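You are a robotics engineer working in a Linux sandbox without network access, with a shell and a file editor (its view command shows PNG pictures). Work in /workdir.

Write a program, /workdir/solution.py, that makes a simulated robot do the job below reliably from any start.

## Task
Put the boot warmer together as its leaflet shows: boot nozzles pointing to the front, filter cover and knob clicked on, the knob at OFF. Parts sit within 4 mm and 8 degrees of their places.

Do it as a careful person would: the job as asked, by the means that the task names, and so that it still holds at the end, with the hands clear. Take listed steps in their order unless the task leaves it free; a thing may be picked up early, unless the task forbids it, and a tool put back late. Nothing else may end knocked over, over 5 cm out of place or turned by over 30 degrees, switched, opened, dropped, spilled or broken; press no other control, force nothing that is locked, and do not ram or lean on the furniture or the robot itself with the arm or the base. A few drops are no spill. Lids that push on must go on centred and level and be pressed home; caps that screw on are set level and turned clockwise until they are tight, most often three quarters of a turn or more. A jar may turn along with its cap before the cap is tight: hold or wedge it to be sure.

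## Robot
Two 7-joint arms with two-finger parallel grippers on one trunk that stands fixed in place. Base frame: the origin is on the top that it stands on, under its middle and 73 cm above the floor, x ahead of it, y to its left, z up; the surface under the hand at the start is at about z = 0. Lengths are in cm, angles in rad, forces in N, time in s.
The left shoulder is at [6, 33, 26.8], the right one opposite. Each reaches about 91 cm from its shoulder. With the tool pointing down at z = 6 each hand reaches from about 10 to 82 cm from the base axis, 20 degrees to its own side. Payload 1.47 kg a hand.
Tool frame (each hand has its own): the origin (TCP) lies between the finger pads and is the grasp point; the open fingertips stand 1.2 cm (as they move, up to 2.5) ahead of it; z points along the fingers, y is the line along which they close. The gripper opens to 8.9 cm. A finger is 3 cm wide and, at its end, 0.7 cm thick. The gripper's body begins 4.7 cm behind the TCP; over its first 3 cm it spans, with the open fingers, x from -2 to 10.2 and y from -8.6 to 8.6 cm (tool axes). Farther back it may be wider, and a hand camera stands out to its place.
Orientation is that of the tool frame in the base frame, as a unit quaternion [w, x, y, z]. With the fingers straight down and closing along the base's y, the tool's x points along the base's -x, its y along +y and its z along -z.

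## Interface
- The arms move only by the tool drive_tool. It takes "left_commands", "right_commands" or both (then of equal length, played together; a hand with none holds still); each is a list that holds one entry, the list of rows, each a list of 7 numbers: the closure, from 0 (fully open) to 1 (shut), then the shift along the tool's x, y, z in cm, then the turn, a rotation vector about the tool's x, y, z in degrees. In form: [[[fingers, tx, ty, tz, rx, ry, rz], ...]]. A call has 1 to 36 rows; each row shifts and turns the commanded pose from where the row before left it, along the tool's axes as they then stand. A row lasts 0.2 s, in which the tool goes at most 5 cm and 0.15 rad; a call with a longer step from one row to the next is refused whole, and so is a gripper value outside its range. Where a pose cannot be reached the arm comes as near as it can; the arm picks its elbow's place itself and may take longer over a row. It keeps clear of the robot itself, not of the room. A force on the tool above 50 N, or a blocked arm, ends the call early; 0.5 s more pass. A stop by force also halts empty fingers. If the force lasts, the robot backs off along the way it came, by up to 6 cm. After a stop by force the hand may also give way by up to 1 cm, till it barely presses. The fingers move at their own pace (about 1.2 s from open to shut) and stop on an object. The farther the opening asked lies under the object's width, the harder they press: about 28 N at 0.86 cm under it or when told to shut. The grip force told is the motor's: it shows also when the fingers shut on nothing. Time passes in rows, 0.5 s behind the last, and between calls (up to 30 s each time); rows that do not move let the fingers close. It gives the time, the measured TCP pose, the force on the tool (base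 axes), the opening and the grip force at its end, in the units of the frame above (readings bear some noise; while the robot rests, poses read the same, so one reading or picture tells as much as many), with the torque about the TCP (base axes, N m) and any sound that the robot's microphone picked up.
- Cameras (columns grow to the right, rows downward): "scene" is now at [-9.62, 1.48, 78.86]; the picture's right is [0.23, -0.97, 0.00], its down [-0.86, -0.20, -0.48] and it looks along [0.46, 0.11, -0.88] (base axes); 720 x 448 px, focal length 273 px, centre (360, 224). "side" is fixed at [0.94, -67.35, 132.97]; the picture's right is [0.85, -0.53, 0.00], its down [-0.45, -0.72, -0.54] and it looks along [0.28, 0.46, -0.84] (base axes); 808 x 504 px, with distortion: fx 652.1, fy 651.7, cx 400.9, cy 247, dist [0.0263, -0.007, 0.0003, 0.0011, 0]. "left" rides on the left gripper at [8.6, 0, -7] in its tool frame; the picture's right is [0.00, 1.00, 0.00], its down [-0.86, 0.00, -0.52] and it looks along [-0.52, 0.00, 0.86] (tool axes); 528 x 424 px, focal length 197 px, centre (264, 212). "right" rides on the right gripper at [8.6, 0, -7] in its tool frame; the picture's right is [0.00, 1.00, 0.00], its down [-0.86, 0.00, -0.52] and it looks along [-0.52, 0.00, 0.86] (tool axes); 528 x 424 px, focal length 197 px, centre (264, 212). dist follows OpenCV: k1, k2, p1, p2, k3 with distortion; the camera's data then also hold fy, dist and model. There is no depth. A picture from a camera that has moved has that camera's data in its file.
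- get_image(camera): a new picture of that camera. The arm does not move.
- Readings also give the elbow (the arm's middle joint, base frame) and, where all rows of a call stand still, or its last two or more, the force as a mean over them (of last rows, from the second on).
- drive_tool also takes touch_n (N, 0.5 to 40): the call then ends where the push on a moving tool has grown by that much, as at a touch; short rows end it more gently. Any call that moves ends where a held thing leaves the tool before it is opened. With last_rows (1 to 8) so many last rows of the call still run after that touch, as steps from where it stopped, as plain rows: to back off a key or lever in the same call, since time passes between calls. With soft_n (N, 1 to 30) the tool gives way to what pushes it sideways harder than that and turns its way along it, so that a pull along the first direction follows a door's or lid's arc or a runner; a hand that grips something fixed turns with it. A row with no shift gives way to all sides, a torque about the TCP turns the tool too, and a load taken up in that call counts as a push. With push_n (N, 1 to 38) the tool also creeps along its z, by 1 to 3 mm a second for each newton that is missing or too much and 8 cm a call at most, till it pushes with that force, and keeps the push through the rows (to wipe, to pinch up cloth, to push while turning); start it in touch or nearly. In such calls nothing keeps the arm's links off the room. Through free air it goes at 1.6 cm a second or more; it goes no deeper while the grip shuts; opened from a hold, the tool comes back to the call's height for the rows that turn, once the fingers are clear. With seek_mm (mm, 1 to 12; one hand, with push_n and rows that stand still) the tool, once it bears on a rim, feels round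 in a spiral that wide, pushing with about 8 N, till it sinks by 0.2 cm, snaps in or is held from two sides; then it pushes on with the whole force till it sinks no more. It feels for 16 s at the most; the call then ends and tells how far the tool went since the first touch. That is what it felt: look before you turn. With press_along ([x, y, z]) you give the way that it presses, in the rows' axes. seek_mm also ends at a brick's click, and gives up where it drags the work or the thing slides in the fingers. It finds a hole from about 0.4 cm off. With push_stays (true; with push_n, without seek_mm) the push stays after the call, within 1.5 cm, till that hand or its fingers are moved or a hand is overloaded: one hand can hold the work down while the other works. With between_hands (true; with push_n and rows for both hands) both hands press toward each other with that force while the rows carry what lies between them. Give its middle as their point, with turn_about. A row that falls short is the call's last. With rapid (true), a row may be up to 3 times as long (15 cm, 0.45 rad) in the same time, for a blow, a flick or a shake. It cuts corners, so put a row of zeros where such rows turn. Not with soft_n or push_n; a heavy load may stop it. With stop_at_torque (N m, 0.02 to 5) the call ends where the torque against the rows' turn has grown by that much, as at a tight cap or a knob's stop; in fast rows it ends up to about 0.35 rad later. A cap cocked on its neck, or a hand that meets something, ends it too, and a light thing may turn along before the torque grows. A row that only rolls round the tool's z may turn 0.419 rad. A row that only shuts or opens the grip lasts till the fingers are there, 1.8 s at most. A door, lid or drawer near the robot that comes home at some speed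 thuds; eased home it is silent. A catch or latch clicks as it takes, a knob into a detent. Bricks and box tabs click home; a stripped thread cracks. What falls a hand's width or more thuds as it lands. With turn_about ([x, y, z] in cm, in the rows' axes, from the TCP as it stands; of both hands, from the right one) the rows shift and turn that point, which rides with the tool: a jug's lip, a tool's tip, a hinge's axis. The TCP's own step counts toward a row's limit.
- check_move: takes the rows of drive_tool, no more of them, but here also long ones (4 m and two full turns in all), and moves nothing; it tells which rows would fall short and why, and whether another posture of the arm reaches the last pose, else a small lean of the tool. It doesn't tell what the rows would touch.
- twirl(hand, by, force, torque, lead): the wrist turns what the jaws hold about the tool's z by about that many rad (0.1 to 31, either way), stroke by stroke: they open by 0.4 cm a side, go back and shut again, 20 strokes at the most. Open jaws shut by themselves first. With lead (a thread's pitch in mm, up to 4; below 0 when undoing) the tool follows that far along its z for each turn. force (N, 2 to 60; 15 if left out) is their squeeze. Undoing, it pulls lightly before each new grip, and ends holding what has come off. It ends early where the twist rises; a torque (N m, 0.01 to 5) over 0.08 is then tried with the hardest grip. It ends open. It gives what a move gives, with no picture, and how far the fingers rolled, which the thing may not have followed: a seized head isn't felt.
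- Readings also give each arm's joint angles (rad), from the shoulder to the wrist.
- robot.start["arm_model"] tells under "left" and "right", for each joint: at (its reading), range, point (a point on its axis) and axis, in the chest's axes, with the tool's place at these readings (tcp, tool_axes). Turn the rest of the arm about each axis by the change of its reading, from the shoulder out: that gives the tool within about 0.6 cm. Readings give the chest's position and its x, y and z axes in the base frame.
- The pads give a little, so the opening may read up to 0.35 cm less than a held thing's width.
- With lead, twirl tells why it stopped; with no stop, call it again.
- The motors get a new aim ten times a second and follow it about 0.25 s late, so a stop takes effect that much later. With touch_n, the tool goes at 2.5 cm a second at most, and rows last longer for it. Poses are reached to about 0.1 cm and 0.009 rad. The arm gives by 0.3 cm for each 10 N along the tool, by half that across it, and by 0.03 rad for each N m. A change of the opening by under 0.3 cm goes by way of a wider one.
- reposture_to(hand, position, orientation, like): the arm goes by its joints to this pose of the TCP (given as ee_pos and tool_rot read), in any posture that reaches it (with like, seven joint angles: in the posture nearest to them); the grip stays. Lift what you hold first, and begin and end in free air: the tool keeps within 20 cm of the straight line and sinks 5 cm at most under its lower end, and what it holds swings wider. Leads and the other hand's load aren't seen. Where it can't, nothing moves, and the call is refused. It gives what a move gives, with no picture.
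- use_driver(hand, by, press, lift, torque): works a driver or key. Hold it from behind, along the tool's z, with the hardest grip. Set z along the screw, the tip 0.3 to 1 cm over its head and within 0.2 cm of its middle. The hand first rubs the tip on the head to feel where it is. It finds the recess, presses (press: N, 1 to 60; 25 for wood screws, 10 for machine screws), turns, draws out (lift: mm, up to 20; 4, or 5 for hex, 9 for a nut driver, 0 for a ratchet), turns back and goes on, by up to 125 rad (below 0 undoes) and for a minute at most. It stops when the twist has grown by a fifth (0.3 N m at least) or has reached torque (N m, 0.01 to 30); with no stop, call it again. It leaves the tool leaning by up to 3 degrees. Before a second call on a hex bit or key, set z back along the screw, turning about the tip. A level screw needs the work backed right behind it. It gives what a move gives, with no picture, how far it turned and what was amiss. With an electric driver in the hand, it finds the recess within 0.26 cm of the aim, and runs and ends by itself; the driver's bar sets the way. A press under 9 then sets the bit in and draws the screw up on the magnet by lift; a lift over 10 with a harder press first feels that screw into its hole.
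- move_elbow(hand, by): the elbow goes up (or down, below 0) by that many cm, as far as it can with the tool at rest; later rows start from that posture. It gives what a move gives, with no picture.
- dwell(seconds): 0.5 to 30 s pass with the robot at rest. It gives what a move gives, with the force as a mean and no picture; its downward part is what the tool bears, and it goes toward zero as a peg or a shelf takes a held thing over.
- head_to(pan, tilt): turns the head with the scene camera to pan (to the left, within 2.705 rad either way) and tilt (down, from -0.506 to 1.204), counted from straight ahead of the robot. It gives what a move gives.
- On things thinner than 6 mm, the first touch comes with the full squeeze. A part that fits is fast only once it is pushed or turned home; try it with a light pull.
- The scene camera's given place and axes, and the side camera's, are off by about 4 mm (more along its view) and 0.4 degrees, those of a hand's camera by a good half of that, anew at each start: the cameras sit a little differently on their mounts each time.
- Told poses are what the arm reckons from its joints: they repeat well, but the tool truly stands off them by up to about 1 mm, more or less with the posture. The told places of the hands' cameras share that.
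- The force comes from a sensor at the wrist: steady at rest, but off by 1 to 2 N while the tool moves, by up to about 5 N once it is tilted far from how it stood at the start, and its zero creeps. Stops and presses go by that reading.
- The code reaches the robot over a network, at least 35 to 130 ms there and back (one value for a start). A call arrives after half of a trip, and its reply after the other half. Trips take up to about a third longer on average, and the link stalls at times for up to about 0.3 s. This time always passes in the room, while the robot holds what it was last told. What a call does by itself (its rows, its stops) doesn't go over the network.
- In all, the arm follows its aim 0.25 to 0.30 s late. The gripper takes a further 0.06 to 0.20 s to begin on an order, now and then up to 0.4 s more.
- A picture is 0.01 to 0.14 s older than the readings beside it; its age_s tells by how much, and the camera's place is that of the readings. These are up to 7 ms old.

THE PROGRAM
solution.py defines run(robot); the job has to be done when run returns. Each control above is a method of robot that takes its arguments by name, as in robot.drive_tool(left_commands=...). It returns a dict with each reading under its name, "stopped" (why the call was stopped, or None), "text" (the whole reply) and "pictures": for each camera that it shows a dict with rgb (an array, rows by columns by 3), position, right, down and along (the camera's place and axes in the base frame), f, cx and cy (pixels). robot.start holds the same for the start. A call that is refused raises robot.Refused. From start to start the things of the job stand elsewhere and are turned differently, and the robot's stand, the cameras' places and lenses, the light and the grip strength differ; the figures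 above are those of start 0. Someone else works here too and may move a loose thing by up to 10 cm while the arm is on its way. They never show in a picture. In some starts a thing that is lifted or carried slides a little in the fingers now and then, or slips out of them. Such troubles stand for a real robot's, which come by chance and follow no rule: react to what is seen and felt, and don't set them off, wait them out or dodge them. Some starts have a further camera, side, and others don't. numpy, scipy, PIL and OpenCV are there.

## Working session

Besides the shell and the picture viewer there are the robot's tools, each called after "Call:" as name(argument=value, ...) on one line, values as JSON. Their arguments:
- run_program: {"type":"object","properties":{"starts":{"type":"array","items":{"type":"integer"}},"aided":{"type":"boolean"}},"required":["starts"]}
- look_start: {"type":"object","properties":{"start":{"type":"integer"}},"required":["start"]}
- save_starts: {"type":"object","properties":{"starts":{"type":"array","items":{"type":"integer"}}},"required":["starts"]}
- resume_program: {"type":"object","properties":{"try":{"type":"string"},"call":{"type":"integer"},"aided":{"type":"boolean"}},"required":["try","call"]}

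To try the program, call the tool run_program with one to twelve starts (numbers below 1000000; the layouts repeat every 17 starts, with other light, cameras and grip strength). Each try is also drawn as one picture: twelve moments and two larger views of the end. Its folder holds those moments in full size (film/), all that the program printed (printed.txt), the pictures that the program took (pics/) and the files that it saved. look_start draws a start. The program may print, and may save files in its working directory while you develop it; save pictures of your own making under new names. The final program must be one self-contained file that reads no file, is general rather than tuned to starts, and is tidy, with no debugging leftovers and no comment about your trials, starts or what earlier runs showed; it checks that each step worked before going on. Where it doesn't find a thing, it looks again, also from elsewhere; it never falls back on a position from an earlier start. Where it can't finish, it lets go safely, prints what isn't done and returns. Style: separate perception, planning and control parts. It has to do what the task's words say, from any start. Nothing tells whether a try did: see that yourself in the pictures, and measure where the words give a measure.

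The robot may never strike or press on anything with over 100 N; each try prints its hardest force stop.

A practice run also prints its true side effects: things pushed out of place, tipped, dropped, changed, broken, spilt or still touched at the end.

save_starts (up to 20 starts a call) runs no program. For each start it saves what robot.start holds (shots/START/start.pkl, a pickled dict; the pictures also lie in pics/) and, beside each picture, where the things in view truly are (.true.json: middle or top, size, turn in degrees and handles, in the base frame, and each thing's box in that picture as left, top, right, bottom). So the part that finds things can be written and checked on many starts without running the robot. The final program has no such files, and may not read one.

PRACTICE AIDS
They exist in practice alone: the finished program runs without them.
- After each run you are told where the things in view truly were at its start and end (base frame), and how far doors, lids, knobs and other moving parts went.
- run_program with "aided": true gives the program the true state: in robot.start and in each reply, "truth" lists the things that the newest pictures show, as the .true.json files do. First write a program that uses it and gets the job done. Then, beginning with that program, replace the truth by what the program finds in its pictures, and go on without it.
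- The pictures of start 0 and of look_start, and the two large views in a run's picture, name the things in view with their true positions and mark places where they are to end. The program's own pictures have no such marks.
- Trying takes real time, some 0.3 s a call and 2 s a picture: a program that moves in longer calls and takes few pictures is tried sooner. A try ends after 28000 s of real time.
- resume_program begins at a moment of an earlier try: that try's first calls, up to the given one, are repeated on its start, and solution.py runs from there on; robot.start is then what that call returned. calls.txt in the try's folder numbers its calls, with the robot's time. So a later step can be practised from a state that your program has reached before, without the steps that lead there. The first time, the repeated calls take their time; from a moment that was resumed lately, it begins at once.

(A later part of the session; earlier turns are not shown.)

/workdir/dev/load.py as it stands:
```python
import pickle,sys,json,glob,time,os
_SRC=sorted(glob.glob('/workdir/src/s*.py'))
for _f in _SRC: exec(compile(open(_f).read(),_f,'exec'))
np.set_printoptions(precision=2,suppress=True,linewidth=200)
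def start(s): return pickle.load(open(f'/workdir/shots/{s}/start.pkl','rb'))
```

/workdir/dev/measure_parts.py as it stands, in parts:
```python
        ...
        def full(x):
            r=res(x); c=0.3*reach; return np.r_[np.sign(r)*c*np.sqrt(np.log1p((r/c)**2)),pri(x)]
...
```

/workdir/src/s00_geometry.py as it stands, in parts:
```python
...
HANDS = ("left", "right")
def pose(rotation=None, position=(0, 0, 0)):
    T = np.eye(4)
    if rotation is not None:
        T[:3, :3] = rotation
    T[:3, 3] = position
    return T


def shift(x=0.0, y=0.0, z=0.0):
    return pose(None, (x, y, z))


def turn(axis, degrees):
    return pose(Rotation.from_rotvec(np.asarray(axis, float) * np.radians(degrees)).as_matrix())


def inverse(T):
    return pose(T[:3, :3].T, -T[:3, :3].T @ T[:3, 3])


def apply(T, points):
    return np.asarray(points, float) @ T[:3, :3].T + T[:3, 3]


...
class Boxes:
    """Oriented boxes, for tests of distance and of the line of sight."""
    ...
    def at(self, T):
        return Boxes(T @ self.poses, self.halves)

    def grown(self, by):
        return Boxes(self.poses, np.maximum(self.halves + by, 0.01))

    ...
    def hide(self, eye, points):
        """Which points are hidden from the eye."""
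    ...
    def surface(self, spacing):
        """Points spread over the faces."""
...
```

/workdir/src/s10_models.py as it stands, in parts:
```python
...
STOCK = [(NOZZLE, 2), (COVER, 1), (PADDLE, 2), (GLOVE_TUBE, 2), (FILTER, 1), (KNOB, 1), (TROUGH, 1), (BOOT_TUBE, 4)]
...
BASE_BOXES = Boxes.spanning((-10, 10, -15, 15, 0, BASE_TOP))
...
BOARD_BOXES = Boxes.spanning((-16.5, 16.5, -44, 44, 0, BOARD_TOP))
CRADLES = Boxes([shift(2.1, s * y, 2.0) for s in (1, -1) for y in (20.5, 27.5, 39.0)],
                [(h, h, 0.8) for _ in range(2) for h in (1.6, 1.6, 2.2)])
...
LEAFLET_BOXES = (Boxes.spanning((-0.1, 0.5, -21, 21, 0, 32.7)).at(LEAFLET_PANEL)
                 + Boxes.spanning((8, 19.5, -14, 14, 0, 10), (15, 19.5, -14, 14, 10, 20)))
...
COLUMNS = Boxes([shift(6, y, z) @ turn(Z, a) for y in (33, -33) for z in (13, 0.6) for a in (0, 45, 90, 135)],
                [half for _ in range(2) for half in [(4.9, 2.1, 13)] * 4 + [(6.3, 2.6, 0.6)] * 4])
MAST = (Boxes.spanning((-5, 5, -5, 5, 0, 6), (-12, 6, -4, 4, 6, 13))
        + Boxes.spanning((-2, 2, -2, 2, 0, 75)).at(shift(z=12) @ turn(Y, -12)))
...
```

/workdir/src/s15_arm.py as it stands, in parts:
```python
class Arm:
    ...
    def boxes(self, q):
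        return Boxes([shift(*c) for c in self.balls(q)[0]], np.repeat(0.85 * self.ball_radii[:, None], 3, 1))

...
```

Call:
run_program(starts=[14,15,16], aided=true)

```text
start 14: the program ran to its end; ended at 85 s after 51 calls; force stops 0; side effects: none; picture: runs/009_start14/film.png
truly, at the start (base frame, cm): boot tube middle [18.2, 25.4, 5.4], turned 141.0 degrees; boot tube middle [18.0, -18.2, 5.4], turned -92.0 degrees; boot tube middle [48.8, 9.5, 6.6], turned 65.0 degrees; boot tube middle [49.5, -0.2, 6.6], turned -7.0 degrees; boot nozzle middle [38.0, 41.0, 4.7], turned -90.0 degrees; glove tube middle [42.5, 31.7, 6.0], turned 170.0 degrees; glove paddle middle [56.9, 37.4, 4.8], turned 53.0 degrees; boot nozzle middle [38.0, -37.0, 4.7], turned -90.0 degrees; glove tube middle [55.8, -31.9, 4.8], turned -82.0 degrees; glove paddle middle [50.1, -22.1, 6.0], turned 85.0 degrees; air filter middle [27.4, 36.5, 3.7], turned -90.0 degrees; drip trough middle [26.7, -25.3, 2.4], turned -90.0 degrees; filter cover middle [27.4, 25.0, 2.3], turned -90.0 degrees; timer knob middle [26.7, -41.0, 2.2], turned 47.0 degrees; boot warmer base middle [34.4, 2.0, 5.3], turned -90.0 degrees; boot warmer board middle [37.9, 2.0, 1.4], turned -90.0 degrees
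truly, at the end (base frame, cm): boot tube middle [18.2, 25.4, 5.4], turned 141.0 degrees; boot tube middle [18.0, -18.2, 5.4], turned -92.0 degrees; boot tube middle [48.8, 9.5, 6.6], turned 65.0 degrees; boot tube middle [49.5, -0.2, 6.6], turned -7.0 degrees; boot nozzle middle [38.0, 41.0, 4.7], turned -90.0 degrees; glove tube middle [42.5, 31.7, 6.0], turned 170.0 degrees; glove paddle middle [56.9, 37.4, 4.8], turned 53.0 degrees; boot nozzle middle [38.0, -37.0, 4.7], turned -90.0 degrees; glove tube middle [55.8, -31.9, 4.8], turned -82.0 degrees; glove paddle middle [50.1, -22.1, 6.0], turned 85.0 degrees; air filter middle [27.4, 36.5, 3.7], turned -90.0 degrees; drip trough middle [26.7, -25.3, 2.4], turned -90.0 degrees; filter cover middle [27.4, 25.0, 2.3], turned -90.0 degrees; timer knob middle [26.7, -41.0, 2.2], turned 47.0 degrees; ball holder middle [10.9, -68.0, 1.3], turned -90.0 degrees; dryer ball middle [28.2, -61.1, 2.6], turned -176.0 degrees

start 15: the program ran to its end; ended at 85 s after 51 calls; force stops 0; side effects: none; picture: runs/009_start15/film.png
truly, at the start (base frame, cm): boot tube middle [34.9, 39.7, 5.4], turned 5.0 degrees; boot tube middle [18.4, -43.7, 5.4], turned 121.0 degrees; boot tube middle [49.5, -6.8, 6.6], turned 83.0 degrees; boot tube middle [35.1, -55.5, 5.4], turned -169.0 degrees; boot nozzle middle [38.0, 31.0, 4.7], turned -90.0 degrees; glove tube middle [17.2, 19.9, 4.8], turned -154.0 degrees; glove paddle middle [63.6, 16.1, 1.3], turned 102.0 degrees; boot nozzle middle [38.0, -47.0, 4.7], turned -90.0 degrees; glove tube middle [16.4, -26.9, 1.5], turned 124.0 degrees; glove paddle middle [47.2, -38.4, 6.0], turned -81.0 degrees; air filter middle [27.4, 26.5, 3.7], turned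 -90.0 degrees; drip trough middle [26.7, -35.3, 2.4], turned -90.0 degrees; filter cover middle [27.4, 15.0, 2.3], turned -90.0 degrees; timer knob middle [29.5, -49.3, 2.2], turned 151.0 degrees; boot warmer base middle [34.4, -8.0, 5.3], turned -90.0 degrees; boot warmer board middle [37.9, -8.0, 1.4], turned -90.0 degrees
truly, at the end (base frame, cm): boot tube middle [34.9, 39.7, 5.4], turned 5.0 degrees; boot tube middle [18.4, -43.7, 5.4], turned 121.0 degrees; boot tube middle [49.5, -6.8, 6.6], turned 83.0 degrees; boot tube middle [35.1, -55.5, 5.4], turned -169.0 degrees; boot nozzle middle [38.0, 31.0, 4.7], turned -90.0 degrees; glove tube middle [17.2, 19.9, 4.8], turned -154.0 degrees; glove paddle middle [63.6, 16.1, 1.3], turned 102.0 degrees; boot nozzle middle [38.0, -47.0, 4.7], turned -90.0 degrees; glove tube middle [16.4, -26.9, 1.5], turned 124.0 degrees; glove paddle middle [47.2, -38.4, 6.0], turned -81.0 degrees; air filter middle [27.4, 26.5, 3.7], turned -90.0 degrees; drip trough middle [26.7, -35.3, 2.4], turned -90.0 degrees; filter cover middle [27.4, 15.0, 2.3], turned -90.0 degrees; timer knob middle [29.5, -49.3, 2.2], turned 151.0 degrees; dryer ball middle [28.2, -71.1, 2.6], turned -176.0 degrees; ball holder middle [10.9, -78.0, 1.3], turned -90.0 degrees
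right [34.6 -8.2 27.8] err [0.07 0.32] posture 3.2 dq [ 0.33 -0.01 -0.28 -0.01 -0.09  0.03  0.09] n 1 dt 4.5
right [ 50.7 -58.   35.4] err [0.17 0.49] posture 3.7 dq [ 0.62  0.05 -0.72 -0.01  0.14  0.01 -0.1 ] n 1 dt 2.1

start 16: the program ran to its end; ended at 88 s after 51 calls; force stops 0; side effects: none; picture: runs/009_start16/film.png
truly, at the start (base frame, cm): boot tube middle [50.5, 11.6, 6.6], turned -69.0 degrees; boot tube middle [48.6, -45.5, 6.6], turned -178.0 degrees; boot tube middle [50.1, 34.0, 6.6], turned 71.0 degrees; boot tube middle [47.5, -26.5, 6.6], turned 61.0 degrees; boot nozzle middle [38.0, 36.0, 4.7], turned -90.0 degrees; glove tube middle [34.5, 43.5, 4.8], turned -48.0 degrees; glove paddle middle [23.7, 39.1, 6.0], turned -120.0 degrees; boot nozzle middle [38.0, -42.0, 4.7], turned -90.0 degrees; glove tube middle [33.3, -50.6, 4.8], turned -49.0 degrees; glove paddle middle [35.7, -34.8, 6.0], turned -145.0 degrees; air filter middle [27.4, 31.5, 3.7], turned -90.0 degrees; drip trough middle [17.8, -37.1, 1.2], turned -93.0 degrees; filter cover middle [25.5, 19.5, 2.3], turned 40.0 degrees; timer knob middle [26.7, -44.2, 2.2], turned -65.0 degrees; boot warmer base middle [34.4, -3.0, 5.3], turned -90.0 degrees; boot warmer board middle [37.9, -3.0, 1.4], turned -90.0 degrees
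truly, at the end (base frame, cm): boot tube middle [50.5, 11.6, 6.6], turned -69.0 degrees; boot tube middle [48.6, -45.5, 6.6], turned -178.0 degrees; boot tube middle [50.1, 34.0, 6.6], turned 71.0 degrees; boot tube middle [47.5, -26.5, 6.6], turned 61.0 degrees; boot nozzle middle [38.0, 36.0, 4.7], turned -90.0 degrees; glove tube middle [34.5, 43.5, 4.8], turned -48.0 degrees; glove paddle middle [23.7, 39.1, 6.0], turned -120.0 degrees; boot nozzle middle [38.0, -42.0, 4.7], turned -90.0 degrees; glove tube middle [33.3, -50.6, 4.8], turned -49.0 degrees; glove paddle middle [35.7, -34.8, 6.0], turned -145.0 degrees; air filter middle [27.4, 31.5, 3.7], turned -90.0 degrees; drip trough middle [17.8, -37.1, 1.2], turned -93.0 degrees; filter cover middle [25.5, 19.5, 2.3], turned 40.0 degrees; timer knob middle [26.7, -44.2, 2.2], turned -65.0 degrees; dryer ball middle [28.2, -66.1, 2.6], turned -176.0 degrees; ball holder middle [10.9, -73.0, 1.3], turned -90.0 degrees
```

```bash
cd /workdir; mkdir -p data; for d in runs/007_start0 runs/007_start12 runs/008_* runs/009_*; do cp $d/survey.pkl data/survey${d##*start}.pkl; done; ls data; du -sh data runs; df -h /workdir | tail -1; python - <<'E'
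import pickle,cv2,numpy as np
d=pickle.load(open('data/survey3.pkl','rb'))
ims=[cv2.resize(s['pic']['rgb'][:300,:,::-1],None,fx=.75,fy=.75,interpolation=cv2.INTER_AREA) for s in d['shots']]
cv2.imwrite('/tmp/m.png',np.vstack([np.hstack(ims[i:i+5]) for i in range(0,20,5)]))
print([ (t['name'],t['centre'],t['size'],t['yaw'],t['tilt']) for t in d['truth'] if t['name'] in('ball holder','dryer ball','boot warmer leaflet') or 'b'>t['name'] or t['tilt']>0])
E
```

```text
survey0.pkl
survey1.pkl
survey10.pkl
survey11.pkl
survey12.pkl
survey13.pkl
survey14.pkl
survey15.pkl
survey16.pkl
survey2.pkl
survey3.pkl
survey4.pkl
survey5.pkl
survey6.pkl
survey7.pkl
survey8.pkl
survey9.pkl
217M	data
608M	runs
/dev/vda        252G  2.3G   79G   3% /
[('boot tube', [62.6, 47.7, 2.1], [4.2, 4.2, 10.8], 106.0, 90), ('glove tube', [15.2, 25.5, 1.5], [3.0, 3.0, 9.6], -95.0, 90), ('glove paddle', [60.5, -22.9, 1.3], [5.2, 3.0, 9.5], -98.0, 96), ('air filter', [27.4, 46.5, 3.7], [6.6, 1.4, 5.0], -90.0, 0), ('drip trough', [19.4, -3.8, 1.9], [18.0, 4.4, 2.4], -84.0, 14), ('dryer ball', [36.0, -55.2, 2.6], [5.4, 5.5, 5.2], -35.0, 4), ('ball holder', [10.9, -58.0, 1.3], [15.6, 23.2, 2.5], -90.0, 0), ('dryer ball', [28.7, -59.7, 2.6], [5.4, 5.5, 5.2], 137.0, 4), ('boot warmer leaflet', [64.7, 12.0, 13.3], [42.0, 19.3, 26.5], -90.0, 0), ('dryer ball', [28.2, -51.1, 2.6], [5.4, 5.5, 5.2], -176.0, 4)]
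```

View /tmp/m.png

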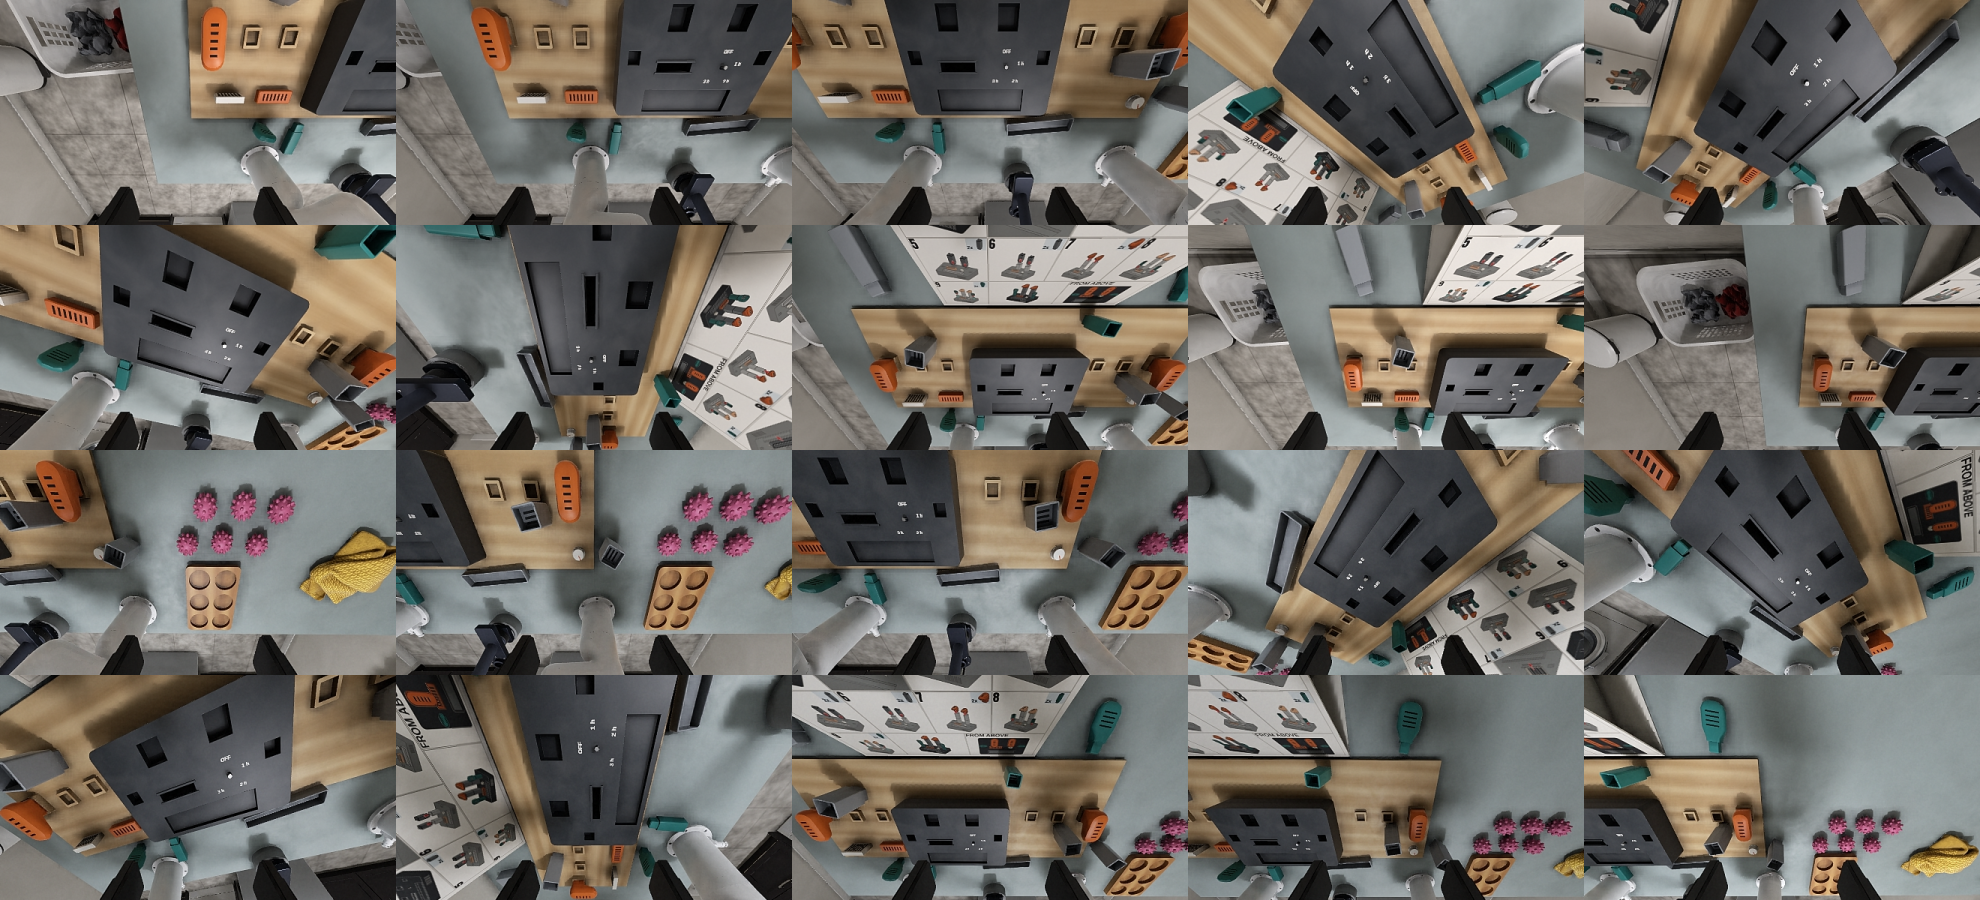

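```bash
cd /workdir; cat >> dev/load.py <<'E'
def survey(s): return pickle.load(open(f'/workdir/data/survey{s}.pkl','rb'))
KINDS={k.name:k for k,_ in STOCK}
def upright_truth(truth):
    out=[]
    for t in truth:
        k=KINDS.get(t['name'])
        if k and t['tilt']==0:
            T=turn(Z,t['yaw']+90); T[:3,3]=np.array(t['centre'])-T[:3,:3]@k.shape.middle; out.append((k,T))
    return out
def base_y(truth): return [t['centre'][1] for t in truth if t['name']=='boot warmer base'][0]
E
cat > dev/colstats.py <<'E'
exec(open('/workdir/dev/load.py').read())
def cam(p): return pose(Rotation.from_matrix(np.array([p['right'],p['down'],p['along']]).T).as_matrix(),p['position'])
rng=np.random.default_rng(0); data={}
for s in range(17):
    d=survey(s); by=base_y(d['truth']); things=upright_truth(d['truth'])
    others=Boxes([shift(*t['centre']) for t in d['truth'] if t['tilt']>0 or t['name'] in('dryer ball','ball holder')],[(10,12,2.8) if t['name'] in('drip trough','ball holder') else (6,6,2.8) for t in d['truth'] if t['tilt']>0 or t['name'] in('dryer ball','ball holder')])
    fixed=COLUMNS.grown(1.5)+MAST.grown(3)+LEAFLET_BOXES.at(shift(55,by)).grown(1.5)+CRADLES.at(shift(37.9,by)).grown(1.5)+others
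    base=BASE_BOXES.at(shift(34.4,by,1.2)); board=BOARD_BOXES.at(shift(37.9,by))
    for h in HANDS:
        cols={}
        for n,sh in enumerate(d['shots']):
            if sh['hand']!=h: continue
            p=sh['pic']; C=cam(p); eye=C[:3,3]; img=cv2.GaussianBlur(p['rgb'].astype(np.float32),(0,0),0.8)
            def take(name,P,occ):
                L=apply(inverse(C),P); uv=L[:,:2]/L[:,2:]*p['f']+[p['cx']-.5,p['cy']-.5]
                ok=(L[:,2]>1)&(uv[:,0]>2)&(uv[:,0]<525)&(uv[:,1]>2)&(uv[:,1]<235)
                ok&=~occ.hide(eye,P); u=uv[ok].round().astype(int); cols.setdefault(name,[]).append(np.c_[img[u[:,1],u[:,0]],np.full(len(u),n)])
            allb=sum([k.boxes.at(T).grown(.5) for k,T in things],Boxes())
            P=np.c_[rng.uniform(8,72,3000),rng.uniform(by-58,by+53,3000),np.zeros(3000)]
            take('table',P,fixed+allb+base.grown(.5)+board.grown(.7))
            P=np.c_[rng.uniform(22.4,53.4,2000),rng.uniform(by-43,by+43,2000),np.full(2000,1.21)]
            take('wood',P,fixed+allb+base.grown(.6))
            P=np.c_[rng.uniform(25,43.8,600),rng.uniform(by-14,by+14,600),np.full(600,8.21)]
            take('base',P,fixed+allb)
            for i,(k,T) in enumerate(things):
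                P=apply(T,k.boxes.grown(-.45).surface(.6)); occ=sum([kk.boxes.at(TT).grown(.4) for j,(kk,TT) in enumerate(things) if j!=i],Boxes())
                take(k.name,P[P[:,2]>2.4],occ+base.grown(.4)+COLUMNS+others)
        data[s,h]={k:np.concatenate(v) for k,v in cols.items()}
pickle.dump(data,open('data/cols.pkl','wb'))
def feat(c): L=np.log(c[:,:3]+4); return np.c_[L[:,0]-L[:,1],L[:,2]-L[:,1],L.mean(1)]
for key,c in data.items():
    if key[1]=='left' and key[0]%2==0:
        t=np.median(feat(c['table']),0); per=[np.median(feat(c['table'][c['table'][:,3]==n]),0) for n in np.unique(c['table'][:,3])]
        print(key,'table',np.median(c['table'][:,:3],0),t,'sd over views',np.std(per,0).round(3),'wood',np.median(feat(c['wood']),0)-t,'base',np.median(feat(c['base']),0)-t,'tube',np.median(feat(c['boot tube']),0)-t)
im=np.zeros((900,1800,3),np.uint8)
pal={'table':(200,200,120),'wood':(80,170,220),'base':(255,0,0),'boot tube':(255,0,255),'drip trough':(160,100,255),'glove tube':(0,200,0),'glove paddle':(0,255,120),'boot nozzle':(0,100,255),'filter cover':(0,0,255),'air filter':(255,255,255),'timer knob':(0,255,255)}
for name in pal:
    F=np.concatenate([feat(c[name])-np.median(feat(c['table']),0) for c in data.values() if name in c and len(c[name])])
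    print(name,len(F),*[np.percentile(F[:,i],[2,16,50,84,98]) for i in range(3)])
    F=F[rng.choice(len(F),5000)]
    for (u,v) in (np.c_[F[:,0]*350+380,450-F[:,1]*700-250],np.c_[F[:,0]*700+1300,350-F[:,2]*200]).__iter__().__next__(),:
        pass
    for pts,x0,x1 in((np.c_[F[:,0]*330+350,200-F[:,1]*700],0,899),(np.c_[F[:,0]*900+1200,300-F[:,2]*220],900,1799)):
        u=pts.round().astype(int); ok=(u[:,0]>=x0)&(u[:,0]<=x1)&(u[:,1]>=0)&(u[:,1]<900); im[u[ok,1],u[ok,0]]=pal[name]
cv2.imwrite('/tmp/m.png',im)
E
sed -i '/for (u,v) in (np.c_/,+1d' dev/colstats.py; python dev/colstats.py
```

```text
(0, 'left') table [137.24 141.42 137.43] [-0.03 -0.03  4.96] sd over views [0.   0.   0.05] wood [ 0.23 -0.28 -0.06] base [ 0.03  0.05 -0.7 ] tube [ 0.07 -0.02 -0.6 ]
(2, 'left') table [157.59 159.11 155.54] [-0.01 -0.02  5.08] sd over views [0.   0.   0.06] wood [ 0.21 -0.26 -0.02] base [ 0.03  0.05 -0.65] tube [ 0.05  0.01 -0.62]
(4, 'left') table [157.83 163.63 154.99] [-0.04 -0.05  5.09] sd over views [0.   0.   0.07] wood [ 0.19 -0.25 -0.  ] base [ 0.04  0.04 -0.65] tube [ 0.09 -0.05 -0.64]
(6, 'left') table [116.59 119.39 115.1 ] [-0.02 -0.04  4.8 ] sd over views [0.   0.01 0.08] wood [ 0.24 -0.28 -0.07] base [ 0.04  0.05 -0.8 ] tube [ 0.1  -0.05 -0.57]
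(8, 'left') table [157.66 163.35 159.01] [-0.03 -0.03  5.1 ] sd over views [0.   0.   0.04] wood [ 0.2  -0.26  0.01] base [ 0.03  0.04 -0.71] tube [ 0.07 -0.01 -0.57]
(10, 'left') table [140.32 149.48 151.69] [-0.06  0.01  5.02] sd over views [0.   0.   0.06] wood [ 0.23 -0.27 -0.01] base [ 0.04  0.05 -0.8 ] tube [ 0.08 -0.03 -0.69]
(12, 'left') table [165.07 176.67 178.52] [-0.07  0.01  5.18] sd over views [0.  0.  0.1] wood [ 0.23 -0.27 -0.09] base [ 0.03  0.05 -0.86] tube [ 0.07 -0.01 -0.55]
(14, 'left') table [132.17 141.58 145.45] [-0.07  0.03  4.97] sd over views [0.   0.01 0.05] wood [ 0.24 -0.27  0.  ] base [ 0.04  0.06 -0.68] tube [ 0.07 -0.01 -0.71]
(16, 'left') table [123.96 143.19 150.17] [-0.14  0.05  4.96] sd over views [0.   0.   0.07] wood [ 0.23 -0.27  0.01] base [ 0.03  0.05 -0.74] tube [ 0.07 -0.02 -0.57]
table 93482 [-0.02 -0.01  0.    0.01  0.02] [-0.04 -0.01  0.    0.01  0.02] [-0.61 -0.21  0.    0.12  0.25]
wood 112222 [0.16 0.2  0.23 0.27 0.31] [-0.42 -0.33 -0.28 -0.24 -0.2 ] [-1.14 -0.43 -0.08  0.1   0.23]
base 152473 [-0.01  0.02  0.03  0.05  0.07] [0.   0.03 0.05 0.06 0.1 ] [-2.92 -1.1  -0.75 -0.46 -0.15]
boot tube 182234 [-0.01  0.03  0.07  0.11  0.17] [-0.14 -0.07 -0.01  0.04  0.09] [-2.31 -1.15 -0.64 -0.36 -0.06]
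drip trough 22551 [-0.01  0.02  0.03  0.06  0.13] [-0.08  0.    0.03  0.05  0.08] [-1.78 -1.23 -0.68 -0.26  0.  ]
glove tube 54032 [-1.17 -0.81 -0.61 -0.36 -0.05] [-0.23 -0.15 -0.07 -0.01  0.03] [-2.84 -1.5  -1.06 -0.68 -0.28]
glove paddle 60624 [-0.95 -0.8  -0.66 -0.44 -0.04] [-0.22 -0.14 -0.07 -0.01  0.  ] [-1.67 -1.31 -0.98 -0.47 -0.1 ]
boot nozzle 188576 [0.39 0.57 0.71 0.84 0.92] [-1.01 -0.89 -0.68 -0.41 -0.24] [-1.32 -0.94 -0.47 -0.18  0.08]
filter cover 19274 [0.41 0.53 0.65 0.77 1.01] [-0.96 -0.69 -0.5  -0.33 -0.23] [-1.56 -0.76 -0.38 -0.14  0.04]
air filter 18250 [0.05 0.07 0.15 0.21 0.25] [-0.28 -0.21 -0.12 -0.02  0.01] [-1.48 -1.12 -0.31  0.37  0.54]
timer knob 4678 [0.02 0.07 0.08 0.12 0.17] [-0.1  -0.05 -0.03 -0.01  0.05] [-0.31  0.13  0.33  0.45  0.55]
```

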